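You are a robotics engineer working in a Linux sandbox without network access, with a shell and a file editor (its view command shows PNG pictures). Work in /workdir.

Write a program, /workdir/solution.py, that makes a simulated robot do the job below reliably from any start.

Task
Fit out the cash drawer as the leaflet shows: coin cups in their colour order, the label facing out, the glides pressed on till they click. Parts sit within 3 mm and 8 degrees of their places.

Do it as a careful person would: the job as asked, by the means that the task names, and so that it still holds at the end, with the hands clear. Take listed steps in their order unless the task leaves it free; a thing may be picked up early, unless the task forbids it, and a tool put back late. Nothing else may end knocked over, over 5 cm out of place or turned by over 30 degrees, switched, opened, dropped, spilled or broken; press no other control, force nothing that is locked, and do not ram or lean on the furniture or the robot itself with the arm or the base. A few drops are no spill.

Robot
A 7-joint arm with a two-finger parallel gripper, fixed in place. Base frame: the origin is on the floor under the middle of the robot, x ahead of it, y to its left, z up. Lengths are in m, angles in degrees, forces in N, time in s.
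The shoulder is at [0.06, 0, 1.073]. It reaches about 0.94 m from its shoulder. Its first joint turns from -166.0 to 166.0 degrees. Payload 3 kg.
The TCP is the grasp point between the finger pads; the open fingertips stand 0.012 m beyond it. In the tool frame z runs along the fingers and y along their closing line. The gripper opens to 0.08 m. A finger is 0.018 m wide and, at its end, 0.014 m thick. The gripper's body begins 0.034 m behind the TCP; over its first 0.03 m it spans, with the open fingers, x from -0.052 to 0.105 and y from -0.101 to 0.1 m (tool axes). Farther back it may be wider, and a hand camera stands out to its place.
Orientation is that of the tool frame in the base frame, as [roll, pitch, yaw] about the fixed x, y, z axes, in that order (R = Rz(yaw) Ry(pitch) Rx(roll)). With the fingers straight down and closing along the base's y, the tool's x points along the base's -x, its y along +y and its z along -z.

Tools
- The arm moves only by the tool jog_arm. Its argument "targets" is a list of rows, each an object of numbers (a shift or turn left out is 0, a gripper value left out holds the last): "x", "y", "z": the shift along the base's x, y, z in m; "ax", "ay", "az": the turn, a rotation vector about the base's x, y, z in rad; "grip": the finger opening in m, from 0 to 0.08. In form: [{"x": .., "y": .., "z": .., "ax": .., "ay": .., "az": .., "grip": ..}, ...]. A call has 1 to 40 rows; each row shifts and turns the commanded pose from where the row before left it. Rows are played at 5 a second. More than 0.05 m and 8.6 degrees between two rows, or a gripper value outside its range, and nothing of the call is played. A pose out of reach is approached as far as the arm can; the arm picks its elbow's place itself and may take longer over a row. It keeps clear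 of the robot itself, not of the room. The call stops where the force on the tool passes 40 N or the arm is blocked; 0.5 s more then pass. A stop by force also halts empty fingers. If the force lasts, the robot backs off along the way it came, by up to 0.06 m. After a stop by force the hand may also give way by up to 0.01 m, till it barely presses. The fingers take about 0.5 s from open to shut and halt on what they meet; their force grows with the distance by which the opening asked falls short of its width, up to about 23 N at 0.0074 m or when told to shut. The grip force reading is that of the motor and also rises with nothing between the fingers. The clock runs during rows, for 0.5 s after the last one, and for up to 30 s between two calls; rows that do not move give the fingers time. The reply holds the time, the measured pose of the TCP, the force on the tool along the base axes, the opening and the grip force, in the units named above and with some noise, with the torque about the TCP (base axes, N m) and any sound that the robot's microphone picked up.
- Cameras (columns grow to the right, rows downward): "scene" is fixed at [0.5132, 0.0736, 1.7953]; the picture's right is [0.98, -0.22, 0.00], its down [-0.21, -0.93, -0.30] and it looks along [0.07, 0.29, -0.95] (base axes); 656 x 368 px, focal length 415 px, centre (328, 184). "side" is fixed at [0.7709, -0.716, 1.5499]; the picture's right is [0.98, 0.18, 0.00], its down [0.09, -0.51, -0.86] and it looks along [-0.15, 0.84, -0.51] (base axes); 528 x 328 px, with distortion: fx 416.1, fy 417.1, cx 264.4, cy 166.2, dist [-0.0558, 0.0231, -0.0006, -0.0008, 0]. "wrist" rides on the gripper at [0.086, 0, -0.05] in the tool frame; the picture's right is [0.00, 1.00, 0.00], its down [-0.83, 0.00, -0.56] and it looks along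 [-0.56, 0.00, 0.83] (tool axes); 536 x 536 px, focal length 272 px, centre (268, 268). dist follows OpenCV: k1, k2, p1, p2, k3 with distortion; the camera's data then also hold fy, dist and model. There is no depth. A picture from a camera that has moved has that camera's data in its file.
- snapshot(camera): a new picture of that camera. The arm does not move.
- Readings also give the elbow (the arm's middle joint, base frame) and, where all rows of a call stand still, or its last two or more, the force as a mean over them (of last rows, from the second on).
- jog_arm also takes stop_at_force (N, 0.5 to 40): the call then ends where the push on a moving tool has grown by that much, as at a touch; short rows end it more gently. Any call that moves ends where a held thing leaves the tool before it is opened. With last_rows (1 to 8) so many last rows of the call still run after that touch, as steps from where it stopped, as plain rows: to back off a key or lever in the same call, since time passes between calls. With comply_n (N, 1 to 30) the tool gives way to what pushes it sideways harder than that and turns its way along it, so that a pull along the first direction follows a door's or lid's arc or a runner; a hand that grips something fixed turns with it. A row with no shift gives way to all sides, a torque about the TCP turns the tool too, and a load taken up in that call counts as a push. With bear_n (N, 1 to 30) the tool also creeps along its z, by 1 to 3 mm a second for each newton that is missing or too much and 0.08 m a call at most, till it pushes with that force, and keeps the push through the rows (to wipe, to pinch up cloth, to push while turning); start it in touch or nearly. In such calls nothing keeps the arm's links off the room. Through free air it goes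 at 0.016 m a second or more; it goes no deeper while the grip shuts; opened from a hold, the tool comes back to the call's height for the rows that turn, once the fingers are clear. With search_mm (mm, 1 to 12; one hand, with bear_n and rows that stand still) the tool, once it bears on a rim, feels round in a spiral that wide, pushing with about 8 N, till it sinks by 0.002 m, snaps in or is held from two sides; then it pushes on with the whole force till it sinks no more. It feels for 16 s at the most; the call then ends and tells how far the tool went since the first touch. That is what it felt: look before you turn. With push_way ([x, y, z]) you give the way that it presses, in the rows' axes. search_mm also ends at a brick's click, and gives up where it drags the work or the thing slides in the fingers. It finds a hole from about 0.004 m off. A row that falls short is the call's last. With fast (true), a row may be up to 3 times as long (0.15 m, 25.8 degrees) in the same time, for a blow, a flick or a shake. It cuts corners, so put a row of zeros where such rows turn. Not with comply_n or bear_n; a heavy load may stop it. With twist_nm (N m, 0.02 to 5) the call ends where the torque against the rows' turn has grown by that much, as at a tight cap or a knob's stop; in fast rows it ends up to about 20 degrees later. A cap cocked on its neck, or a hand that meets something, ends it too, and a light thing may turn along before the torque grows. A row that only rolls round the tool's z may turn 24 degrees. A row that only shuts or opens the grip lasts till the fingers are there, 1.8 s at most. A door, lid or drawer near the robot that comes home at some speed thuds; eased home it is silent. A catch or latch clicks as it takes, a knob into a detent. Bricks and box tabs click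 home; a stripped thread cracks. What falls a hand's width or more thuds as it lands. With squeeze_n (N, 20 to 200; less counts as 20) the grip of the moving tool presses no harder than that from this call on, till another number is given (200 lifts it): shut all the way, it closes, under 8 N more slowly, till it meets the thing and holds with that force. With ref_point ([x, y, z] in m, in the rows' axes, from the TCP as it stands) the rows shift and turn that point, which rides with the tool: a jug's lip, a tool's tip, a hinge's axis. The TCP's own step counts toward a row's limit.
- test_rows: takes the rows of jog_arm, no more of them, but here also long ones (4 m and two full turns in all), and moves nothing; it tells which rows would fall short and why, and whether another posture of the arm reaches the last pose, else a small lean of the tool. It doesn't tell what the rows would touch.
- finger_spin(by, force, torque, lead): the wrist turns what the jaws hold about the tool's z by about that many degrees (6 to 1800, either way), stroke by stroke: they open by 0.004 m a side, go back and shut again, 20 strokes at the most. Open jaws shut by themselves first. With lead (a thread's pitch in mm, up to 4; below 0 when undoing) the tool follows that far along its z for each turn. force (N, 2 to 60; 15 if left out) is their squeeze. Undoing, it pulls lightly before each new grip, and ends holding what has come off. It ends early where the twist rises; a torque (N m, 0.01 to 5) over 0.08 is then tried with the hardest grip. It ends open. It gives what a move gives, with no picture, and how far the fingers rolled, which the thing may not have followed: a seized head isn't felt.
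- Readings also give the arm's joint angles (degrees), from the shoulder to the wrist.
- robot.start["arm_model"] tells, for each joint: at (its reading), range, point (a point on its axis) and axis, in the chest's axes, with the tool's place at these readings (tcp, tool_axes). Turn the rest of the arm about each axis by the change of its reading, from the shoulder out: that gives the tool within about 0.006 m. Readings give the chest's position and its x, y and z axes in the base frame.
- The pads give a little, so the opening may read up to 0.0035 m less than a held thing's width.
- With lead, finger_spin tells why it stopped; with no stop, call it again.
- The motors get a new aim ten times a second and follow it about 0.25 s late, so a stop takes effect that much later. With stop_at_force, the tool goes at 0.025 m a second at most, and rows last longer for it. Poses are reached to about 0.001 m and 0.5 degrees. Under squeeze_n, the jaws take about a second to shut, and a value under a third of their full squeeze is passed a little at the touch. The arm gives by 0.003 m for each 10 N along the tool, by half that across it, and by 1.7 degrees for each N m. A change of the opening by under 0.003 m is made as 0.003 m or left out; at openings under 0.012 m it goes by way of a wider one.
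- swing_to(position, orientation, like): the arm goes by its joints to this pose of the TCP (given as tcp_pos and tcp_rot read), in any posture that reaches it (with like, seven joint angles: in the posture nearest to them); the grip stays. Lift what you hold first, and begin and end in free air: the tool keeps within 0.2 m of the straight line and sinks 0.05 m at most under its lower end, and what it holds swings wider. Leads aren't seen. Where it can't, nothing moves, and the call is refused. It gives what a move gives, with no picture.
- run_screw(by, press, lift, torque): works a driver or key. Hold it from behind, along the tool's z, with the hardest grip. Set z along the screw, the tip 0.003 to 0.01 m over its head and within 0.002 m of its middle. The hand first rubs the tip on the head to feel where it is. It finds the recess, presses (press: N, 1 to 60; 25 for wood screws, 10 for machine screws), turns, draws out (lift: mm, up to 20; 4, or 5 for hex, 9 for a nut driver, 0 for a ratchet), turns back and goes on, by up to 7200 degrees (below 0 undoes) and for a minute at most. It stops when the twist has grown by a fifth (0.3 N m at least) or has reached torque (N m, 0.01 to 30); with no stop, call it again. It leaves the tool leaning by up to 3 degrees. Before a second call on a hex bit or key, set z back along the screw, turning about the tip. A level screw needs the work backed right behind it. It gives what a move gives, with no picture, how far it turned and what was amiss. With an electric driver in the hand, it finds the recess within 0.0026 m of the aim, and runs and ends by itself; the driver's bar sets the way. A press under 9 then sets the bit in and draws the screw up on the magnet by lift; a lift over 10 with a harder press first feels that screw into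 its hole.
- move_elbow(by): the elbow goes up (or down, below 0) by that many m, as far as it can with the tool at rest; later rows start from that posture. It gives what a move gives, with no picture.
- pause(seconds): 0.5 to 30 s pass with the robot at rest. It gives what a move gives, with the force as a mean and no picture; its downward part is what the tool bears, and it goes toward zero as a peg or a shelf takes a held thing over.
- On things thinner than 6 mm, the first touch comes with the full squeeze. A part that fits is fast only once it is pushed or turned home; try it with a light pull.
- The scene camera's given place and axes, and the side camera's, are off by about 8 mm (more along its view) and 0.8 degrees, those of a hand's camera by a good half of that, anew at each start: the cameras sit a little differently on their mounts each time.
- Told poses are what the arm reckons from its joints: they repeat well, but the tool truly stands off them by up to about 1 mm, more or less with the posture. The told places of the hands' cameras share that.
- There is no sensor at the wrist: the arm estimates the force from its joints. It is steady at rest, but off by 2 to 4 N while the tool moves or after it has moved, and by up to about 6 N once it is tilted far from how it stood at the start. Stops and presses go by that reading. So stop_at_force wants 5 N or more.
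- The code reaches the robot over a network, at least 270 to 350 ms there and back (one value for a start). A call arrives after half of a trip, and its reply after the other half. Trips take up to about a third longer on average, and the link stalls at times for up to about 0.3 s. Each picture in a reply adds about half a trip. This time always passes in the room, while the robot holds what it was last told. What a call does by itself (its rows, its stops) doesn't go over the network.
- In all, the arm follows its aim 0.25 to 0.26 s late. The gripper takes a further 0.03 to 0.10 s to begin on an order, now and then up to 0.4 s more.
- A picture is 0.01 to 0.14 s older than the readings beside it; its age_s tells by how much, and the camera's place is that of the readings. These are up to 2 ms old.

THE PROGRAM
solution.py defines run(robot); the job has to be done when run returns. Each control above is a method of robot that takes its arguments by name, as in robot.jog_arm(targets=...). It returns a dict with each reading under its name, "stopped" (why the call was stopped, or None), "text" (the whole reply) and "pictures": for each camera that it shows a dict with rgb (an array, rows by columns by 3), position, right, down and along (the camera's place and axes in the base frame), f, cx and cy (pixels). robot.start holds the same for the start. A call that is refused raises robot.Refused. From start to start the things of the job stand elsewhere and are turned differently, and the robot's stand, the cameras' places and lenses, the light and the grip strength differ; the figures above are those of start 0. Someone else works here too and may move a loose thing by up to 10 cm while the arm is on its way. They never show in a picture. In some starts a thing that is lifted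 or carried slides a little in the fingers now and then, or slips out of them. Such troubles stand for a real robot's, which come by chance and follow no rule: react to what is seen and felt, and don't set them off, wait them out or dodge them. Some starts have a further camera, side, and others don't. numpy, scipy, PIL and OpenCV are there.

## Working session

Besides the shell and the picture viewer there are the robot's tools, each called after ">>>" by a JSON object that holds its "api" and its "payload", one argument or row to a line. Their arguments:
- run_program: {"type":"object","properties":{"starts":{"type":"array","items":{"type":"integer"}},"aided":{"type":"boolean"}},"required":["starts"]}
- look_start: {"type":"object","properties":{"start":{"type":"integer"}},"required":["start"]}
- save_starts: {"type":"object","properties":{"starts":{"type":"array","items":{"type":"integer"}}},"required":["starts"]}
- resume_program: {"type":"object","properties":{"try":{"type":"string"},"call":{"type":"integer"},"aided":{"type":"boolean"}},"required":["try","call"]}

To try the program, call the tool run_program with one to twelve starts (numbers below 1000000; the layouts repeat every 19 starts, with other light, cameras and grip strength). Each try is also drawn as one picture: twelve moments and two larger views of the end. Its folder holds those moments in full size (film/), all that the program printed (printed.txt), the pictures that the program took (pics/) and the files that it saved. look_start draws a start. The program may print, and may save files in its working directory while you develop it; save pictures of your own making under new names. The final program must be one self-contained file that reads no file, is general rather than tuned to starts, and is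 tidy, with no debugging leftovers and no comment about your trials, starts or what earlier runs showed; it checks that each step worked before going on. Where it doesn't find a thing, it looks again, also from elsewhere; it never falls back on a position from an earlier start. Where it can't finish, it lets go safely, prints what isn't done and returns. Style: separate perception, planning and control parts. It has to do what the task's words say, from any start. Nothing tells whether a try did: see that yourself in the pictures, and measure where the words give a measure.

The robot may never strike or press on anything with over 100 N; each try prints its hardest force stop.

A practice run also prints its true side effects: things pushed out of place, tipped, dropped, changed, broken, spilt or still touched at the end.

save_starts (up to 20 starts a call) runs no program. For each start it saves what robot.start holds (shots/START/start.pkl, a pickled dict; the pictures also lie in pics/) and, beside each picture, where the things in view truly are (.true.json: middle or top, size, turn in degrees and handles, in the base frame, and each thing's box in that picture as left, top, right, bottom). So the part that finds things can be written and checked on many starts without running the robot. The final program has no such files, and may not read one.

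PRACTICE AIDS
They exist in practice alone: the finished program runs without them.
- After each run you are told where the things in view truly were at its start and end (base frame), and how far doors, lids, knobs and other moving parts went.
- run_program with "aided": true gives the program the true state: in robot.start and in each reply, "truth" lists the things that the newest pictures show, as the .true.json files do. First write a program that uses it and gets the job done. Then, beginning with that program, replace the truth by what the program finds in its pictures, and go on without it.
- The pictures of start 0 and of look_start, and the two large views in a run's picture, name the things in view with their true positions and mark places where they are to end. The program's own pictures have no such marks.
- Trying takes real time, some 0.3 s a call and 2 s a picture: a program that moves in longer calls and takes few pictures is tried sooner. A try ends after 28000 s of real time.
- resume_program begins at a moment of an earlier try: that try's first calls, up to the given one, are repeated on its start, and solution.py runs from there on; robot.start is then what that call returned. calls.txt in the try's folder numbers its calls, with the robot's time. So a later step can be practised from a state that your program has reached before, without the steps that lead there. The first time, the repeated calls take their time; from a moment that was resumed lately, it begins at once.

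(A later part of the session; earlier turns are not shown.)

```bash
cd /workdir; cat src/70_arm.py src/75_hand.py
```

```text
# ----------------------------------------------------------------------------
# Control: the arm
# ----------------------------------------------------------------------------

class Arm:
    """Moves the tool and keeps the newest readings."""

    def __init__(self, robot):
        self.robot, self.clicks = robot, 0
        self._read(robot.start)
        self.seat = apply(inverse(self.tool), 1000 * np.array(robot.start["pictures"]["wrist"]["position"]))

    def _read(self, reply):
        self.tool = pose(1000 * np.array(reply["tcp_pos"]))
        self.tool[:3, :3] = Rotation.from_euler("xyz", reply["tcp_rot"], degrees=True).as_matrix()
        self.opening = 1000 * reply["opening"]
        self.force = np.array(reply.get("mean force", reply["force"]))
        self.joints = reply["joint angles"]
        self.stopped = reply["stopped"]
        self.fell_short = "out of reach" in reply["text"]
        self.clicks += "heard:" in reply["text"] and any(sound in reply["text"].split("heard:")[1] for sound in ("snap", "click"))

    def _rows(self, poses):
        ways = [change(a, b) for a, b in zip([self.tool] + poses, poses)]
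        return [dict(zip(("x", "y", "z", "ax", "ay", "az"), map(float, np.r_[way[:3] / 1000, np.radians(way[3:])]))) for way in ways]

    def follow(self, poses, **options):
        """Goes through the poses, one a row; tells whether it came to the end."""
        rows = self._rows(poses)
        for first in range(0, len(rows), 40):
            self._read(self.robot.jog_arm(targets=rows[first:first + 40], **options))
            if self.stopped or self.fell_short:
                return False
        return True

    def could_follow(self, poses):
        return "fall short" not in self.robot.test_rows(targets=self._rows(poses[::-1 - len(poses) // 41][::-1]))["text"]

    def move(self, goal, length, **options):
        return self.follow(steps(self.tool, goal, length), **options)

    def steer(self, goal, length, **options):
        """Like move, but leaves the smallest errors alone, since the joints stick and then jump."""
        way, axes = change(self.tool, goal), np.array([unit(goal[:2, 3]), unit(goal[1::-1, 3] * (-1, 1))])
        aside = axes @ way[:2]
        way[:2] = aside * np.select([abs(aside) < 0.25, abs(aside) < 1.5], [0, 0.65], 1) @ axes
        way[3:] *= abs(way[3:]) > 0.3
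        return self.move(moved(self.tool, way), length, **options)

    def grip(self, opening):
        if abs(opening - self.opening) > 1 or self.stopped:
            self._read(self.robot.jog_arm(targets=[{"grip": opening / 1000}]))

    def feel(self, width, force):
        """Bears down and feels round for a hole."""
        self._read(self.robot.jog_arm(targets=[{"z": 0.0}] * 5, bear_n=force, search_mm=width, push_way=[0, 0, -1]))

    def rest(self, seconds=0.5):
        self._read(self.robot.pause(seconds=seconds))

    def raise_elbow(self, swing):
        """Brings the elbow back up if it has swung out by more than this."""
        if abs(self.joints[2]) > swing:
            self._read(self.robot.move_elbow(by=0.15))

    def swing(self, goal, bearing):
        """Goes by the joints to a pose that faces along the bearing, with the elbow up and the wrist straight."""
        turn = Rotation.from_matrix(goal[:3, :3]).as_euler("xyz", degrees=True)
        with contextlib.suppress(self.robot.Refused):
            self._read(self.robot.swing_to(position=(goal[:3, 3] / 1000).tolist(), orientation=turn.tolist(),
                                           like=[bearing, 0, 0, 130, 0, 50, 0]))

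    def picture(self, camera="wrist"):
        """A new picture; the hand camera's place is reckoned from the tool's, so that the two agree."""
        self.rest()
        data = self.robot.snapshot(camera=camera)["pictures"][camera]
        if camera != "wrist":
            return Picture(data)
        return Picture({**data, "position": apply(self.tool, self.seat) / 1000}, self.tool, self.opening)
# ----------------------------------------------------------------------------
# Control: taking, carrying, fitting and pressing a part
# ----------------------------------------------------------------------------

TOUCH = 8.0
CLEAR, HOVER = 40.0, 55.0

# How a part is offered to its place, round by round: the gap at which it is lined up, and the sidesteps tried.
OFFERS = [(2, [(0, 0)]),
          (5, [(0, 0), (0.8, 0), (-0.8, 0), (0, 0.7), (0, -0.7)]),
          (9, [(0, 0), (0.8, 0.7), (-0.8, 0.7), (0.8, -0.7), (-0.8, -0.7), (1.6, 0), (-1.6, 0), (0, 1.4), (0, -1.4)])]


class Hand:
    """The arm among the things on the bench, with the part that it holds."""

    def __init__(self, arm, planner):
        self.arm, self.planner, self.bench = arm, planner, planner.bench
        self.part = self.held = self.width = None

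    def travel(self, goal):
        body = hand_points(round(self.arm.opening))
        if self.part:
            kind = self.part.kind
            box = grid(*np.linspace(kind.corners.min(0), kind.corners.max(0), 8).T)
            body = np.vstack([body, apply(self.held, box) + kind.slide * Z])
        for tries in range(3):
            arrived = self.arm.follow(self.planner.route(self.arm.tool, goal, body, self.part))
            if self.arm.stopped:
                break
            self.arm.raise_elbow(45 if arrived else 0)
            if arrived:
                return
            if tries:
                self.untangle()
        raise Setback("the arm was stopped on its way")

    def untangle(self):
        """Swings the arm back into its usual posture, high over the drawer's front."""
        above = apply(self.bench.drawer, (0, -150, 260))
        for _ in range(20):
            if self.arm.tool[2, 3] > above[2] - 90:
                bearing = self.planner.reach.bearing(above)
                return self.arm.swing(hand_pose(above, bearing), bearing)
            self.rise(40, 40)

    def rise(self, by, length=8):
        return self.arm.move(shifted(self.arm.tool, by * Z), length)

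    def sink(self, by):
        return self.arm.move(shifted(self.arm.tool, -max(by, 0.0) * Z), 1.5, stop_at_force=TOUCH)

    def approach(self, goal, heights):
        """Comes down to these heights over the goal, one after the other; False at a touch."""
        for height in heights:
            stage = shifted(goal, height * way_out(goal))
            if not self.arm.steer(stage, np.clip((self.arm.tool - stage)[:3, 3] @ way_out(goal) / 4, 1.0, 5.0), stop_at_force=TOUCH):
                return False
        return True

    def line_up(self, goal, within):
        """Backs off and comes in again till the tool stands right at the goal; False at a touch."""
        arm, away = self.arm, self.bench.drawer[:3, :3] @ (3, -1.5, 4)
        for _ in range(8):
            error = change(arm.tool, goal)
            if np.linalg.norm(error[:2]) < within and abs(error[3:]).max() < 0.45:
                break
            aim = moved(arm.tool, error * 0.5)
            if not arm.follow([shifted(aim, away), shifted(aim, away), aim], stop_at_force=TOUCH):
                return False
        return True

    def picture(self):
        return self.arm.picture().mounted(self.bench.mount)

    def look_from(self, tool):
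        self.arm.raise_elbow(20)
        self.travel(tool)
        self.arm.grip(80)
        return self.picture()

    def look(self, *view):
        return self.look_from(self.planner.viewpoint(*view))

    def sight(self, part, grip):
        """Hovers over a part and measures it; tells whether it stands about as was thought."""
        kind = part.kind
        before = part.stance @ grip
        self.travel(shifted(before, HOVER * Z) @ pose(57 * X * (kind is LONG_DIVIDER)))
        self.arm.grip(opening_for(kind.width))
        if not self.bench.refit(part, self.picture()):
            raise Setback(f"the {kind.name} is not where it was")
        return abs(change(before, part.stance @ grip)).max() < 5

    def grasps(self):
        return max(0.35 * self.width, self.width - 4) < self.arm.opening < 1.06 * self.width + 2

    def take(self, part, grip, width):
        arm, kind, goal = self.arm, part.kind, part.stance @ grip
        part.handled, self.width = True, width
        if not part.astray and (part.home is None or not self.bench.in_drawer(part)):
            part.home = part.pose
        if not self.approach(goal, (26, 16, 6, 0)):
            arm.move(shifted(arm.tool, 1.5 * way_out(goal)), 8)
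            if (arm.tool - goal)[:3, 3] @ way_out(goal) > 6:
                self.bench.blocked.append(goal)
                raise Setback(f"the fingers met something over the {kind.name}")
        arm.grip(0)
        miss = change(np.eye(4), inverse(arm.tool) @ part.pose @ grip)
        if part.astray:
            self.rise(10, 2)
        if not self.grasps():
            arm.grip(opening_for(width))
            self.bench.blocked.append(goal)
            raise Setback(f"the fingers missed the {kind.name}")
        self.part, self.held = part, offset(miss * (1, 0, 1, 0, 1, 0)) @ inverse(grip)
        if not self.rise(20, 4):
            raise Setback(f"the {kind.name} did not come up")

    def holding(self):
        if self.part and not self.grasps():
            self.part = None
        return self.part is not None

    def height(self):
        """The height of the held part's foot in the drawer's frame."""
        return (self.arm.tool @ self.held)[2, 3] - self.bench.drawer[2, 3]

    def confirm_hold(self):
        name = self.part.kind.name
        if not self.holding():
            raise Setback(f"the {name} slipped out")

    def measure(self):
        """Looks at the held part and the drawer together; gives the drawer's pose."""
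        part, picture = self.part, self.picture()
        self.confirm_hold()
        if not part.kind.is_long:
            self.held = self.bench.in_hand(part, picture, self.held)
        part.pose = picture.tool @ self.held
        return self.bench.drawer_in(picture)

    def offer(self, goal, gap, lead, lowest):
        """Lines the held part up at a height over a pose, and lowers it till it touches or is down to lowest."""
        level, back = goal[2, 3] - self.bench.drawer[2, 3], inverse(self.held)
        x, y, _, turn = lead[0] if lead else (0, 0, 0, 0)
        way = [goal @ pose((x, y, z - level), (0, turn, 0)) @ back for x, y, z, turn in [(x, y, gap, turn), *lead]]
        if self.approach(way[0], (5, 0)) and self.line_up(way[0], self.part.kind.play):
            stages = zip([self.arm.tool] + way[1:], way[1:])
            self.arm.follow([T for a, b in stages for T in steps(a, b, 1.0, 1.5)], stop_at_force=1.5 * TOUCH)
            self.sink(self.height() - lowest)

    def lower(self, place, mouth, entered, lowest=0.0, lead=()):
        """Lowers the held part toward a place in the drawer's frame, and tries round it till its foot is below entered.

        A divider's slide in the fingers can't be seen; it shows in that it ends twice at one height far below the mouth.
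        """
        kind, lowest, ends = self.part.kind, max(lowest, place[2, 3] - 1.5), []
        for gap, sidesteps in OFFERS:
            self.travel(self.bench.drawer @ shifted(place, (max(RIM, mouth) + 18 - place[2, 3]) * Z) @ inverse(self.held))
            drawer = self.measure()
            for x, y in sidesteps:
                self.offer(drawer @ shifted(place, (x, y, 0)), mouth + gap, lead, lowest)
                if self.height() > entered and gap > 5 and x == y == 0 and not kind.is_plate:
                    self.arm.feel(3.0, 10)
                    self.sink(self.height() - lowest)
                self.confirm_hold()
                end, aside = self.height(), np.linalg.norm((self.arm.tool @ self.held - drawer @ place)[:2, 3])
                again = kind.is_long and end < mouth - 26 and any(abs(end - other) < 0.8 for other in ends)
                if aside < 4.5 and (end < entered or again):
                    return shifted(self.bench.drawer @ place, ((drawer - self.bench.drawer) @ place)[:3, 3] * (1, 1, 0))
                ends.append(end)
                self.rise(mouth + gap + 7 - end, 3)
        raise Setback(f"the {kind.name} does not go in")

    def insert(self, place):
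        """Puts the held part into its place in the drawer and lets go."""
        kind = self.part.kind
        self.release(self.lower(place, kind.mouth, kind.entered, kind.lowest, kind.lead))

    def set_down(self, spot):
        """Stands the held part on a board, or in its slot there, and lets go."""
        place = inverse(self.bench.drawer) @ spot
        self.lower(place, place[2, 3] + SLOT_DEPTH, place[2, 3] + 9)
        self.release(spot)

    def reslot(self, part, ways):
        """Puts a fallen plate back in its slot, gripped in the first of these ways that the arm can follow, if any."""
        for tool, opening, grip in ways:
            hover = shifted(tool, HOVER * way_out(tool))
            if self.arm.could_follow(self.planner.route(self.arm.tool, hover, hand_points(80), None) + steps(hover, tool, 30)):
                self.travel(hover)
                self.arm.grip(opening)
                part.pose = tool @ inverse(grip)
                self.take(part, grip, part.kind.width)
                self.square_up(part.home @ pose((0, 6, SLOT_DEPTH)))
                self.set_down(part.home)
                return True
        return False

    def square_up(self, spot):
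        """Stands the held plate on a board, which levels it in the fingers and shows how deep they hold it."""
        self.travel(shifted(spot, 25 * Z) @ inverse(self.held))
        touched = not self.sink(45)
        self.confirm_hold()
        if not touched:
            raise Setback(f"the {self.part.kind.name} is not held as was thought")
        T = levelled(self.arm.tool @ self.held, inverse(self.held)[:3, 3])
        self.held = inverse(self.arm.tool) @ shifted(T, (spot - T)[2, 3] * Z)

    def shift(self, part, grip, width, tool):
        """Takes a fallen part, and sets it down with this pose of the tool."""
        self.travel(shifted(part.pose @ grip, HOVER * way_out(part.pose @ grip)))
        self.arm.grip(opening_for(width))
        self.take(part, grip, width)
        self.travel(shifted(tool, 20 * Z))
        self.confirm_hold()
        self.let_down(23)

    def let_down(self, depth):
        """Lowers the held part till it touches, by this much at most, and lets go."""
        if not self.sink(depth):
            self.rise(2)
        self.arm.grip(self.arm.opening + 4)
        self.arm.rest(1.0)
        self.release(self.arm.tool @ self.held)

    def drag(self, tool, way):
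        """Sets the shut fingers on a part with this pose of the tool, and draws it along the way."""
        self.travel(shifted(tool, HOVER * Z))
        self.arm.grip(0)
        if self.approach(tool, (26, 10)) and not self.sink(18):
            self.arm.move(shifted(self.arm.tool, way), 2, bear_n=TOUCH, stop_at_force=2 * TOUCH)
        self.rise(CLEAR)

    def release(self, at):
        self.arm.grip(opening_for(self.width))
        self.part.pose, self.part.astray, self.part = at, False, None
        self.rise(CLEAR)

    def press(self, part, force):
        """Presses on a part with the fingertips; gives how far it then stands above its place, and how far they slid.

        The label only slides in, so they stop just short of loading it.
        """
        arm, tool = self.arm, self.planner.press_pose(part, self.arm.tool)
        beyond = -1.5 if part.kind is LABEL else force / 2 + 4
        arm.grip(50 if part.kind is PULL else 0)
        arm.move(shifted(tool, (arm.tool[2, 3] - tool[2, 3]) * Z), 8)
        if self.approach(tool, (14,)):
            arm.steer(shifted(tool, -beyond * Z), 1.2, stop_at_force=force)
        else:
            arm.move(shifted(arm.tool, (tool[2, 3] - min(6, beyond) - arm.tool[2, 3]) * Z), 1.2, stop_at_force=force)
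        error = change(tool, arm.tool)
        self.rise(25)
        return error[2] - 0.8, np.linalg.norm(error[:2])

    def withdraw(self):
        """Puts back what it holds, and comes up clear of everything."""
        if self.holding():
            try:
                if tilt_of(self.part.home) > 10 or self.part.fallen:
                    raise Setback("the part has no place to go back to")
                self.set_down(self.part.home)
            except Setback:
                if self.holding():
                    self.let_down(self.height())
        self.rise(max(0.0, self.bench.drawer[2, 3] + SKYLINE + 30 - self.arm.tool[2, 3]))
```

```bash
cd /workdir; cat dev/hooks.py dev/more.py dev/q10.py dev/lib.py dev/build.sh dev/ed.py dev/sm.py; ls runs; ls runs/038*
```

```text
# ---- dev hooks
import pickle as _pk, time as _time
_LOG=open('log.txt','w'); _SH=[]; _ST={}
np.set_printoptions(suppress=True,linewidth=200,precision=2)
def log(*a): print(*a,file=_LOG,flush=True)
class _Robot:
    def __init__(s,r): s.r=r; s.start=r.start; s.Refused=r.Refused; s.n=0; s.clock=0; s.truth=None
    def __getattr__(s,name):
        def call(**k):
            out=getattr(s.r,name)(**k); s.n+=1; s.clock=out.get('clock',s.clock)
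            if name=='test_rows': log(f'[{s.n}] test',out['text'][-90:].replace('\n',' '))
            elif name=='snapshot':
                s.truth=out.get('truth'); j=_ST.get('job'); arm=_ST.get('arm')
                d=dict(out['pictures'][k['camera']]); d.update(camera=k['camera'],call=s.n,truth=s.truth,tool=arm.tool,opening=arm.opening,joints=arm.joints)
                if j: d.update(mount=j.bench.mount,drawer=j.bench.drawer,parts=[(p.kind.name,p.pose.copy(),p.fitted) for p in j.bench.parts])
                _SH.append(d); log(f'[{s.n}] pic {len(_SH)-1} t={s.clock} q={arm.joints}')
            elif name!='pause' or 'sound' in out['text']:
                extra=[l for l in out['text'].split('\n') if not any(l.startswith(w) for w in ('clock','tcp_','force','wrist_t','opening','finger_f','joint','elbow','chest','mean force','truth'))]
                j=_ST.get('job'); at=''
                if j and j.bench.drawer is not None and 'tcp_pos' in out: at=apply(inverse(j.bench.drawer),1000*np.array(out['tcp_pos']))
                log(f'[{s.n}] {name}',len(k.get('targets',())),{a:b for a,b in k.items() if a!='targets'} or '',at,'F',out.get('force'),'op',out.get('opening'),' | '.join(extra)[:300])
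            return out
        return call
def _wrap(owner,name,after):
    f=owner[name] if isinstance(owner,dict) else getattr(owner,name)
    def g(*a,**k):
        try: r=f(*a,**k)
        except Setback as e:
            log('  SETBACK in',name,e); raise
        after(r,*a,**k); return r
    if isinstance(owner,dict): owner[name]=g
    else: setattr(owner,name,g)
def _six(T): return np.r_[T[:3,3],turn_of(T)]
_G=globals()
_wrap(Arm,'__init__',lambda r,s,*a:_ST.update(arm=s))
_wrap(Job,'__init__',lambda r,s,*a:_ST.update(job=s))
_wrap(_G,'calibrate',lambda r,s,g:log('  calib',len(s),_six(r[0]),r[1][:3,3],round(yaw_of(r[1]),3)))
_wrap(_G,'catch_drawer',lambda r,p,g,room:log('  catch',r and (_six(inverse(g)@r[0]),round(r[1].support,2),r[1].count)))
_wrap(_G,'spot_drawer',lambda r,*a:log('  spot',[(T[:3,3].round(),round(yaw_of(T))) for T in r[:3]]))
#MORE
_run=run
def run(robot):
    t=_time.process_time(); R=_ST['robot']=_Robot(robot)
    try: _run(R)
    except Exception:
        import traceback; log(traceback.format_exc()); print(traceback.format_exc()[-600:])
    finally:
        for k in range(0,len(_SH),50): _pk.dump([cv2.imencode('.png',d.pop('rgb'))[1] for d in _SH[k:k+50]],open(f'rgb{k//50}.pkl','wb'))
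        j=_ST.get('job'); _pk.dump(dict(shots=_SH,start={k:v for k,v in robot.start.items() if k!='pictures'},mount=j and j.bench.mount,drawer=j and j.bench.drawer),open('data.pkl','wb')); log('cpu',_time.process_time()-t)
def _loc(T): return inverse(_ST['job'].bench.drawer)@T
def _truth(part):
    tr=_ST['robot'].truth
    if part.astray: tr=[t for d in _SH[-9:] for t in (d['truth'] if isinstance(d['truth'],list) else sum([v for v in (d['truth'] or {}).values() if isinstance(v,list)],[]))]
    if not tr: return ''
    L=tr if isinstance(tr,list) else sum([v for v in tr.values() if isinstance(v,list)],[])
    c=np.vstack(part.kind.shape.corners); mid=apply(part.pose,(c.min(0)+c.max(0))/2); D=_ST['job'].bench.drawer
    L=[t for t in L if isinstance(t,dict) and 'centre' in t and part.kind.name.split()[-1] in t['name']]
    if not L: return ''
    t=min(L,key=lambda t:np.linalg.norm(1000*np.array(t['centre'])-mid))
    return f"est-true {(mid-1000*np.array(t['centre']))@D[:3,:3]} tilt {t['tilt']}"
def _ov(*it): _SH[-1].setdefault('overlay',[]).extend(it)
_fits=[]
_wrap(_G,'fit_edges',lambda r,*a,**k:_fits.append(r))
def _refit(f):
    def g(s,part,picture):
        b=part.pose; _fits.clear(); r=f(s,part,picture); _ov((part.kind.name,part.pose))
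        log('  refit',part.kind.name,r,_six(inverse(b)@part.pose),[(round(x.support,2),x.count) for x in _fits],_truth(part)); return r
    return g
Bench.refit=_refit(Bench.refit)
def _inhand(f):
    def g(s,part,picture,held):
        _fits.clear(); r=f(s,part,picture,held); _ov((part.kind.name,picture.tool@r))
        log('  in_hand',_six(inverse(held)@r),[(round(x.support,2),x.count) for x in _fits],_truth(dataclasses.replace(part,pose=picture.tool@r))); return r
    return g
Bench.in_hand=_inhand(Bench.in_hand)
def _din(r,s,p):
    _ov(('drawer',r)); at=p.tool[:3,3].copy(); at[2]=s.drawer[2,3]+50; q=apply(inverse(s.drawer),at)
    log('  drawer_in',apply(inverse(s.drawer)@r,q)-q,turn_of(inverse(s.drawer)@r),round(_fits[-1].support,2),_fits[-1].count)
_wrap(Bench,'drawer_in',_din)
_wrap(Hand,'press',lambda r,s,p,f:log('  PRESSED',p.kind.name,f,np.round(r,2)))
_wrap(Job,'secure',lambda r,s,p,g,c:log('  SECURE',p.kind.name,r,_six(inverse(g)@_loc(p.pose))))
for _n in ('travel','sight','measure','set_down'): _wrap(Hand,_n,lambda *a:0)
_wrap(Job,'fetch',lambda *a:0)
_wrap(Hand,'set_down',lambda r,s,T:log('  SET DOWN',_six(_loc(T))))
_wrap(Job,'look_round',lambda r,s,k,*a:log('  REVIEW',k.name,np.round(a),[('*'*int(p.fallen),_loc(p.pose)[:3,3].round().astype(int).tolist()) for p in s.bench.spare(k)],'missing',[q.name for q in KINDS if s.bench.missing(q)]))
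_wrap(Hand,'lower',lambda r,s,p,*a:log('  INSERTED',s.part.kind.name,_six(inverse(p)@_loc(s.arm.tool@s.held))))
_wrap(Hand,'take',lambda r,s,p,g,w:log('  TAKEN',p.kind.name,p.colour,_six(_loc(p.pose)),'heading',round(wrap(yaw_of(_loc(s.arm.tool))+180)),'lean',round(180-tilt_of(s.arm.tool)),_six(s.held@g)))
_wrap(Job,'survey',lambda r,s:log('  SURVEY',s.order,len(s.bench.parts)))
_wrap(Planner,'righting',lambda r,s,p:log('  RIGHTING',p.kind.name,'tilt',round(tilt_of(p.pose)),'at',r[0][:3,3].round(),'w',r[1],'leans',round(180-tilt_of(p.pose@r[0])),round(180-tilt_of(r[2])),'left',round(tilt_of(r[2]@inverse(r[0]))),_loc(r[2])[:3,3].round()))
def _fl(r,ps,m,k,seed,o):
    for d in _SH[-len(ps):]: d.setdefault('overlay',[]).append((k.name,r[0])); d['seed']=seed
    log('  LYING',k.name,'pics',len(_SH)-len(ps),_loc(r[0]@pose(k.middle))[:3,3].round(),'tilt',round(tilt_of(r[0])),round(r[1].support,2),r[1].count,_truth(Part(k,r[0])))
_wrap(_G,'find_lying',_fl)
_wrap(Bench,'traces',lambda r,s,*a:log('  TRACES',[(c,apply(inverse(s.drawer),p).round().astype(int).tolist()) for c,p in r]))
_wrap(Planner,'tug',lambda r,s,p:log('  TUG',p.kind.name,_loc(r[0])[:3,3].round(),(r[1]@s.bench.drawer[:3,:3]).round()))
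_wrap(Bench,'track_drawer',lambda r,s,*a:log('  TRACK',r,s.drawer[:3,3],round(yaw_of(s.drawer),2)))
_merits=[]
_wrap(_G,'plate_merit',lambda r,*a:_merits.append(round(float(r),2)))
def _sp(r,s,k,ps):
    r=s.parts[-1].astray and s.parts[-1].kind is k and not s.parts[-1].handled
    p=s.parts[-1]
    if r:
        for d in _SH[-len(ps):]: d.setdefault('overlay',[]).append((k.name,p.pose))
    log('  PLATE',k.name,'pics',len(_SH)-len(ps),r and (_loc(p.pose@pose(k.middle))[:3,3].round(),'x',_loc(p.pose)[:3,0].round(2),'z',_loc(p.pose)[:3,2].round(2),_truth(p)),sorted(_merits)[::-1][:3]); _merits.clear()
_wrap(Bench,'search_plates',_sp)
_wrap(Planner,'face_grips',lambda r,s,p:log('  FACES',len(r)))
_wrap(Planner,'laying_out',lambda r,s,p:log('  EDGES at',r[0][:3,3].round(),'w',r[1],'tilt',round(180-tilt_of(p.pose@r[0])),'to',_loc(r[2])[:3,3].round()))
def _sq(f):
    def g(s,T):
        h=s.held; f(s,T); log('  SQUARED',_six(inverse(h)@s.held),'tcp',inverse(s.held)[:3,3])
    return g
Hand.square_up=_sq(Hand.square_up)
for _n in ('reslot','shift','take'): _wrap(Hand,_n,lambda *a:0)
from reg import *
import time
def restore(run,i):
    R,P=load_run(run); b,_,_=survey(run); d=R['shots'][i]
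    b.parts=[Part(KIND[n],T,None,fitted=f) for n,T,f in d['parts']]
    L=truths(R['shots'][max(0,i-40):i+3])
    for p in b.parts:
        if p.kind is CUP: p.colour=min([t for t in L if 'cup' in t['name']],key=lambda t:np.linalg.norm(1000*np.array(t['centre'])-p.pose[:3,3]))['name'].split()[0]
        elif p.kind.paints: p.colour=p.kind.paints[0]
    b.upset=set(KINDS)
    return R,P,b,Planner(Reach(R['start']),b)
def plan(pl,p):
    D=inverse(pl.bench.drawer); t0=time.time(); s=''
    try:
        if p.fallen:
            g,w,T=pl.righting(p); s=f'w {w} at {g[:3,3].round()} pick {180-tilt_of(p.pose@g):.0f} place {180-tilt_of(T):.0f} left {tilt_of(T@inverse(g)):.0f} at {apply(D,T[:3,3]).round()}'
        else: s='hold' if pl.hold(p,p.pose,None) else 1/0
    except (NoRoom,ZeroDivisionError):
        try: T,w=pl.tug(p); s=f'TUG {apply(D,T[:3,3]).round()} {(w@D[:3,:3].T).round()}'
        except Setback: s='HEMMED'
    return f'{p.kind.name} {apply(D@p.pose,p.kind.middle).round()} tilt {tilt_of(p.pose):.0f}: {s} {time.time()-t0:.1f}s'
if __name__=='__main__':
  for a in sys.argv[1:]:
    run,i=a.split(':'); i=int(i); R,P,b,pl=restore(run,i); n,T=R['shots'][i]['overlay'][0]
    p=Part(KIND[n],T); b.parts.append(p); print(a,plan(pl,p),flush=True)
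import glob, pickle, sys, os
_src=''.join(open(f).read()+'\n\n' for f in sorted(glob.glob('/workdir/src/[0-9]*.py')))
open('/workdir/dev/_all.py','w').write(_src)
exec(compile(_src,'/workdir/dev/_all.py','exec'))
KIND={k.name:k for k in KINDS}
np.set_printoptions(suppress=True,linewidth=200,precision=2)
def tool_of(p):
    T=np.eye(4); T[:3,:3]=Rotation.from_euler('xyz',p['rot'],degrees=True).as_matrix(); T[:3,3]=1000*np.array(p['tcp']); return T
def load_shots(run):
    out=[]
    for p in pickle.load(open(run+'/shots.pkl','rb')):
        q=Picture(p,tool_of(p),p['opening']*1000); q.name=p['name']; q.O=p['O']*1000; q.truth=p.get('truth'); out.append(q)
    return out
def draw(pic,items,scale=3,crop=None,pad=25,flip=True,label=None):
    px=[]
    for it in items:
        s=Sighting(pic,*it); px.append(s.image(it[1])[0])
    if crop is None:
        a=np.vstack(px+[np.zeros((0,2))]); crop=(0,0,*pic.size) if len(a)==0 else (*np.maximum(a.min(0)-pad,0).astype(int),*np.minimum(a.max(0)+pad,pic.size).astype(int))
    if scale>20: scale=scale/max(crop[2]-crop[0],crop[3]-crop[1])
    im=cv2.resize(pic.rgb[crop[1]:crop[3],crop[0]:crop[2],::-1],None,fx=scale,fy=scale,interpolation=cv2.INTER_CUBIC)
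    for a,c in zip(px,itertools.cycle([(0,0,255),(0,255,0),(255,0,255),(255,255,0)])):
        for q in (a-crop[:2]+.5)*scale-.5: cv2.circle(im,tuple((q*16).round().astype(int)),13,c,-1,cv2.LINE_AA,4)
    if flip: im=np.ascontiguousarray(im[::-1,::-1])
    if label is not None: cv2.putText(im,str(label),(3,13),0,.45,(0,255,255),1)
    return im
def mont(ims,cols,out='/workdir/view/a.png'):
    h=max(i.shape[0] for i in ims); w=max(i.shape[1] for i in ims)
    ims=[cv2.copyMakeBorder(i,0,h-i.shape[0]+2,0,w-i.shape[1]+2,cv2.BORDER_CONSTANT) for i in ims]
    while len(ims)%cols: ims.append(np.zeros_like(ims[0]))
    cv2.imwrite(out,np.vstack([np.hstack(ims[r:r+cols]) for r in range(0,len(ims),cols)]))
def parametric(build,P,views,prior=2.0,reaches=(5,3,2,2),quiet=False,free=None,mount=None):
    """offline: fit named dimensions. build(dict)->Shape; views: (picture,T or func(P)->T,others).
    free=(mm,deg): per-view camera errors kept in picture.err; mount: dict with 'M' refined too"""
    from scipy.spatial import cKDTree
    names=list(P); x0=np.array([P[k] for k in names],float); x=x0.copy(); n=len(x); nv=len(views)
    for p,_,_ in views:
        if not hasattr(p,'err'): p.err=np.zeros(6)
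    for reach in reaches:
        if mount is not None:
            for p,_,_ in views: p.camera=p.told@mount['M']@offset(p.err)
        def outl(xx):
            d=dict(zip(names,xx)); return build(type('g',(),d)),d
        sh,d=outl(x); seen=[]; Ts=[]
        for p,T,o in views:
            TT=T(d) if callable(T) else T; Ts.append(TT); seen.append(Sighting(p,sh,TT,o).match(TT,reach))
        err=np.concatenate([-s.distance for s in seen]); tr=np.concatenate([s.weight for s in seen]); J=[]
        for e in np.eye(n):
            sh2,d2=outl(x+1e-3*e); col=[]; sh2.solids=[]
            for s,(p,T,o) in zip(seen,views):
                TT=T(d2) if callable(T) else T
                if not len(s.points): continue
                pts=sh2.outline(apply(inverse(TT),p.eye))[0]; dd,i=cKDTree(pts).query(s.points)
                col.append(np.where(dd<.02,((p.project(apply(TT,pts[i]))-s.pixels)*s.normals).sum(1)/1e-3,0))
            J.append(np.concatenate(col))
        J=np.array(J).T; pr=np.full(n,prior); cur=x-x0
        if free:
            B=np.zeros((len(err),6*nv+6)); k=0
            for j,(s,T) in enumerate(zip(seen,Ts)):
                c=s.picture.camera; m=len(s.points)
                for a,e in enumerate(np.eye(6)):
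                    B[k:k+m,6*j+a]=B[k:k+m,6*nv+a]=(s.misfit(c@inverse(offset(.01*e))@inverse(c)@T)-s.misfit(T))/.01
                k+=m
            J=np.c_[J,B]; pr=np.r_[pr,np.tile(np.repeat(free,3),nv),np.repeat(mount.get('sd',(3,.3)),3)]; cur=np.r_[cur,np.concatenate([p.err for p,_,_ in views]),np.zeros(6)]
        step=np.zeros(len(pr))
        for sc in np.geomspace(reach/2,reach/3,6):
            w=tr/(1+((err+J@step)/sc)**2)**2; H=J.T@(J*w[:,None])+np.diag(pr**-2.)
            step=-np.linalg.solve(H,J.T@(w*err)+cur/pr**2)
        x=x+step[:n]
        if free:
            for j,(p,_,_) in enumerate(views): p.err=p.err+step[n+6*j:n+6*j+6]
            mount['M']=mount['M']@offset(step[-6:])
    if mount is not None:
        for p,_,_ in views: p.camera=p.told@mount['M']@offset(p.err)
    sd=np.sqrt(np.diag(np.linalg.inv(H)))
    if not quiet: print(' '.join(f'{k}={a:.2f}'+(f'({b:.1f})' if b>.15 else '') for k,a,b in zip(names,x,sd)),'| med',np.median(abs(err[tr>.5])).round(2))
    return dict(zip(names,x))
@functools.lru_cache(1)
def load_data(run):
    R=pickle.load(open(f'/workdir/runs/{run}/data.pkl','rb'))
    if 'rgb' not in R['shots'][0]:
        for k in range(0,len(R['shots']),50):
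            for j,png in enumerate(pickle.load(open(f'/workdir/runs/{run}/rgb{k//50}.pkl','rb'))): R['shots'][k+j]=_Shot(R['shots'][k+j],png=png)
    d=R['shots'][0]; seat=apply(inverse(d['tool']),1000*np.array(d['position']))
    for d in R['shots']:
        if d['camera']=='wrist': d['position']=apply(d['tool'],seat)/1000
    m=pickle.load(open('/workdir/dev/mounts.pkl','rb')).get(run)
    if m:
        R['mount'],R['drawer']=m
        for d in R['shots']:
            if 'mount' in d: d['mount']=m[0]
    return R
class _Shot(dict):
    def __missing__(s,k):
        if k=='rgb': return cv2.imdecode(s['png'],1)
        raise KeyError(k)
class _Lazy:
    def __init__(s,R): s.R=R
    def __len__(s): return len(s.R['shots'])
    def __getitem__(s,i):
        if isinstance(i,slice): return [s[j] for j in range(len(s))[i]]
        d=s.R['shots'][i]; p=Picture(d,d['tool'],d['opening']).mounted(s.R['mount']) if d['camera']=='wrist' else Picture(d)
        p.d=d; return p
def load_run(run):
    R=load_data(run); return R,_Lazy(R)
#!/bin/bash
# build.sh [final]
cd /workdir
python - "$@" <<'P'
import glob,sys
s='\n\n'.join(open(f).read().rstrip('\n')+'\n' for f in sorted(glob.glob('src/[0-9]*.py')))
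if 'final' not in sys.argv:
    import os
    h=open('dev/hooks.py').read()
    s+=h.replace('#MORE',open('dev/more.py').read() if os.path.exists('dev/more.py') else '')
    for f in sys.argv[1:]: s+='\n'+open(f).read()
compile(s,'solution.py','exec'); open('solution.py','w').write(s); print(len(s.split('\n')),'lines')
P
def sub(f,a,b):
    f='/workdir/src/'+f.removesuffix('.py')+'.py'; s=open(f).read(); assert s.count(a)==1,(f,a,s.count(a)); open(f,'w').write(s.replace(a,b))
def add(f,t):
    f='/workdir/src/'+f; open(f,'a').write(t)
import sys,re,glob
# sm.py runprefix : one line per anomaly
for d in sorted(glob.glob('/workdir/runs/'+sys.argv[1]+'*'),key=lambda s:int(s.split('start')[-1])):
    L=open(d+'/log.txt').read().split('\n'); name=d.split('/')[-1]; out=[]; kind=''; blocked=0; call=''; pr=[]; t=0
    for l in L:
        m=re.match(r'\[(\d+)\]',l)
        if m: call=m.group(1)
        m=re.search(r' t=([\d.]+)',l)
        if m: t=float(m.group(1))
        if 'TAKEN' in l: kind=l.split('TAKEN ')[1].split(' [')[0].replace(' None',''); blocked=0; c0=call
        if l.startswith('[') and "'stop_at_force': 8" in l and 'force on the tool' in l: blocked+=1
        if 'search_mm' in l: out.append(f'{call}:feel {kind}')
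        if 'INSERTED' in l and blocked>(1 if 'label' not in l else 0): out.append(f'{call}:{kind} {blocked} touches')
        if 'SETBACK in' in l and not re.search('in (fetch|set_down) ',l) or 'in fetch' in l and 'gripped' in l: out.append(f'{call}:'+l.split('SETBACK in ')[1])
        if 'left the tool' in l: out.append(f'{call}:SLIP {kind} '+l.split('F [')[0].split('  ')[-1])
        if 'passed its limit' in l or 'blocked' in l: out.append(f'{call}:HARD '+l.split('|')[-1][:70])
        if 'SECURE' in l and 'False' in l: out.append(f'{call}:'+l.strip()[:70])
        if 'SET DOWN' in l: out.append(f'{call}:stopover')
        if 'in_hand' in l:
            v=[float(x) for x in re.search(r'in_hand \[(.*?)\]',l).group(1).split()]
            if abs(v[2])>1.6: out.append(f'{call}:slide {kind} {v[2]} '+l.split(']',2)[-1][-42:])
        if 'PRESSED' in l:
            v=[float(x) for x in l[l.index('[')+1:-1].split()]; pr.append(v[0])
            if v[1]>2.5 or '.5 [' in l: out.append(f'{call}:'+l.strip())
        if 'heard' in l and 'snap' not in l: out.append(f'{call}:'+l[l.index('heard'):][:30])
        if 'SURVEY' in l and not l.endswith('19'): out.append(l.strip())
        if 'Traceback' in l: out.append('CRASH')
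    snaps=sum('heard: snap' in l for l in L)
    print(name,f'calls {call} t {t:.0f} snaps {snaps} presses {len(pr)} [{min(pr or [0])},{max(pr or [0])}]',open(d+'/printed.txt').read().strip()[-160:].replace('\n',' '))
    for o in out: print('     ',o)
019_start12
019_start13
019_start15
019_start7
019_start8
019_start9
024_start14
024_start16
024_start17
024_start18
024_start26
024_start32
025_start1
025_start7
026_start13
026_start2
026_start3
026_start8
027_start38
027_start39
027_start40
027_start42
027_start43
027_start48
028_start38
028_start48
029_start50
029_start51
029_start52
029_start53
029_start54
029_start55
030_start60
030_start61
030_start62
030_start63
030_start64
030_start65
031_start66
031_start67
031_start68
031_start69
031_start70
031_start71
032_start53
032_start62
032_start66
033_start72
033_start73
033_start74
033_start75
034_start76
034_start77
034_start78
034_start79
035_start80
035_start81
035_start82
035_start83
036_start81
037_start81
038_start84
038_start85
038_start86
038_start87
038_start88
038_start89
runs/038_start84:
calls.txt
data.pkl
film
film.png
log.txt
pics
printed.txt
rgb0.pkl
rgb1.pkl
solution.py

runs/038_start85:
calls.txt
data.pkl
film
film.png
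log.txt
pics
printed.txt
rgb0.pkl
rgb1.pkl
solution.py

runs/038_start86:
calls.txt
data.pkl
film
film.png
log.txt
pics
printed.txt
rgb0.pkl
rgb1.pkl
solution.py

runs/038_start87:
calls.txt
data.pkl
film
film.png
log.txt
pics
printed.txt
rgb0.pkl
rgb1.pkl
rgb2.pkl
solution.py

runs/038_start88:
calls.txt
data.pkl
film
film.png
log.txt
pics
printed.txt
rgb0.pkl
rgb1.pkl
solution.py

runs/038_start89:
calls.txt
data.pkl
film
film.png
log.txt
pics
printed.txt
rgb0.pkl
rgb1.pkl
solution.py
```

```bash
cd /workdir; grep -n "refit" runs/038_start87/log.txt | cut -c1-170; echo; grep -h "refit pull" runs/03*/log.txt | sed 's/.*\] \[(/(/' | cut -c1-24 | tr '\n' ' '; cat dev/v.py
```

```text
52:  refit long divider True [-0.58 -0.49  0.05 -0.    0.   -0.02] [(np.float64(0.96), 270)] 
79:  refit cross divider True [ 0.16  0.3   0.02  0.   -0.    0.04] [(np.float64(1.0), 231)] 
106:  refit cross divider True [ 1.8   0.45  0.02 -0.   -0.    0.04] [(np.float64(0.87), 202)] 
134:  refit cross divider True [-0.15  0.5   0.01 -0.   -0.    0.07] [(np.float64(0.8), 185)] 
165:  refit note weight True [ 0.18 -0.58 -0.06  0.    0.   -0.19] [(np.float64(0.89), 150), (np.float64(0.89), 150), (np.float64(0.34), 57)] 
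186:  refit note weight True [ 0.51  0.15  0.26 -0.    0.    0.42] [(np.float64(0.83), 140), (np.float64(0.83), 140), (np.float64(0.5), 83)] 
191:  refit note weight True [-0.06  0.17  0.43 -0.    0.   -0.12] [(np.float64(0.89), 151), (np.float64(0.89), 151), (np.float64(0.38), 63)] 
211:  refit note weight True [ 0.1  -0.15  0.13 -0.    0.   -0.17] [(np.float64(0.81), 137), (np.float64(0.81), 137), (np.float64(0.54), 90)] 
216:  refit note weight True [-0.25  0.36  0.44 -0.    0.   -0.01] [(np.float64(0.89), 150), (np.float64(0.89), 150), (np.float64(0.4), 67)] 
236:  refit note weight True [ 0.12 -0.08  0.16  0.    0.   -0.17] [(np.float64(0.83), 140), (np.float64(0.83), 140), (np.float64(0.52), 84)] 
241:  refit note weight True [-0.27  0.25  0.69 -0.    0.   -0.  ] [(np.float64(0.89), 150), (np.float64(0.89), 150), (np.float64(0.44), 73)] 
262:  refit note weight True [ 0.97  0.87  0.37 -0.    0.    0.14] [(np.float64(0.85), 144), (np.float64(0.85), 144), (np.float64(0.52), 85)] 
268:  refit coin cup True [-0.15  0.18 -0.12 -0.   -0.   -0.13] [(np.float64(0.99), 210), (np.float64(0.99), 210), (np.float64(0.45), 92)] 
299:  refit coin cup True [ 0.15 -0.5  -0.04 -0.    0.    0.21] [(np.float64(0.99), 211), (np.float64(0.99), 211), (np.float64(0.49), 92)] 
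320:  refit coin cup True [-0.57 -0.53 -0.54 -0.    0.    0.75] [(np.float64(0.97), 129), (np.float64(0.97), 129), (np.float64(0.39), 52)] 
325:  refit coin cup True [ 0.63 -0.44 -0.27 -0.    0.    0.1 ] [(np.float64(0.99), 210), (np.float64(0.99), 210), (np.float64(0.41), 88)] 
345:  refit coin cup True [-0.05 -1.55 -0.73 -0.    0.    0.1 ] [(np.float64(0.98), 133), (np.float64(0.96), 132), (np.float64(0.28), 42)] 
350:  refit coin cup True [-0.18 -0.07 -0.14  0.   -0.   -0.08] [(np.float64(0.9), 191), (np.float64(0.9), 191), (np.float64(0.42), 88)] 
370:  refit coin cup True [-0.34 -0.11 -0.53  0.   -0.    0.32] [(np.float64(0.94), 122), (np.float64(0.94), 121), (np.float64(0.35), 40)] 
375:  refit coin cup True [-0.18  0.57 -0.3   0.   -0.    0.15] [(np.float64(0.94), 201), (np.float64(0.94), 201), (np.float64(0.38), 77)] 
396:  refit coin cup True [-0.02  0.72 -0.63  0.   -0.    0.07] [(np.float64(0.95), 126), (np.float64(0.95), 126), (np.float64(0.58), 65)] 
401:  refit lock True [-0.35  0.09  0.03  0.   -0.    0.35] [(np.float64(0.86), 152), (np.float64(0.86), 152), (np.float64(0.46), 84)] 
437:  refit label True [ 0.59  0.17  0.07 -0.    0.    0.21] [(np.float64(0.94), 111)] 
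464:  refit label True [-0.46 -0.14  0.06 -0.   -0.    0.17] [(np.float64(0.99), 76)] 
470:  refit pull False [0. 0. 0. 0. 0. 0.] [(np.float64(0.5), 74)] 
481:  refit pull False [0. 0. 0. 0. 0. 0.] [(np.float64(0.46), 68)] 
492:  refit pull False [0. 0. 0. 0. 0. 0.] [(np.float64(0.43), 64)] 
525:  refit pull False [0. 0. 0. 0. 0. 0.] [(np.float64(0.41), 60)] 
552:  refit pull False [0. 0. 0. 0. 0. 0.] [(np.float64(0.45), 67)] 
633:  refit pull False [0. 0. 0. 0. 0. 0.] [(np.float64(0.39), 57)] 
684:  refit pull False [0. 0. 0. 0. 0. 0.] [(np.float64(0.36), 54)] 

(np.float64(0.93), 138)] (np.float64(0.42), 60)]  (np.float64(0.3), 35)] e (np.float64(0.41), 43)]  (np.float64(0.39), 45)]  (np.float64(0.36), 53)]  (np.float64(0.41), 47)]  (np.float64(0.26), 39)]  (np.float64(0.36), 42)]  (np.float64(0.14), 20)]  (np.float64(0.4), 30)] e (np.float64(0.25), 30)]  (np.float64(0.8), 119)]  (np.float64(0.96), 142)] (np.float64(0.87), 129)] (np.float64(0.8), 119)]  (np.float64(0.9), 133)]  (np.float64(0.85), 128)] (np.float64(0.88), 130)] (np.float64(0.88), 130)] (np.float64(0.93), 138)] (np.float64(0.93), 138)] (np.float64(0.87), 129)] (np.float64(0.79), 117)] (np.float64(0.94), 139)] (np.float64(0.5), 74)]  (np.float64(0.46), 68)]  (np.float64(0.43), 64)]  (np.float64(0.41), 60)]  (np.float64(0.45), 67)]  (np.float64(0.39), 57)]  (np.float64(0.36), 54)]  (np.float64(0.89), 131)] (np.float64(0.79), 117)] from lib import *
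# v.py run cols size idx[:x0,y0,x1,y1]...  (-o overlay of the model as it stood at the next picture)
a=sys.argv[1:]; ov='-o' in a; a=[x for x in a if x!='-o']
R,P=load_run(a[0]); ims=[]
for f in a[3:]:
    crop=None
    if ':' in f: f,c=f.split(':'); crop=tuple(int(x) for x in c.split(','))
    i=int(f); p=P[i]; items=[]
    if ov:
        items=p.d.get('overlay') 
        items=[(DRAWER if n=='drawer' else KIND[n].shape,T) for n,T in items] if items else [(DRAWER,R['drawer'])]
    ims.append(draw(p,items,scale=int(a[2]),crop=crop or (0,0,*p.size),flip=p.tool is not None,label=i))
mont(ims,int(a[1]))
```

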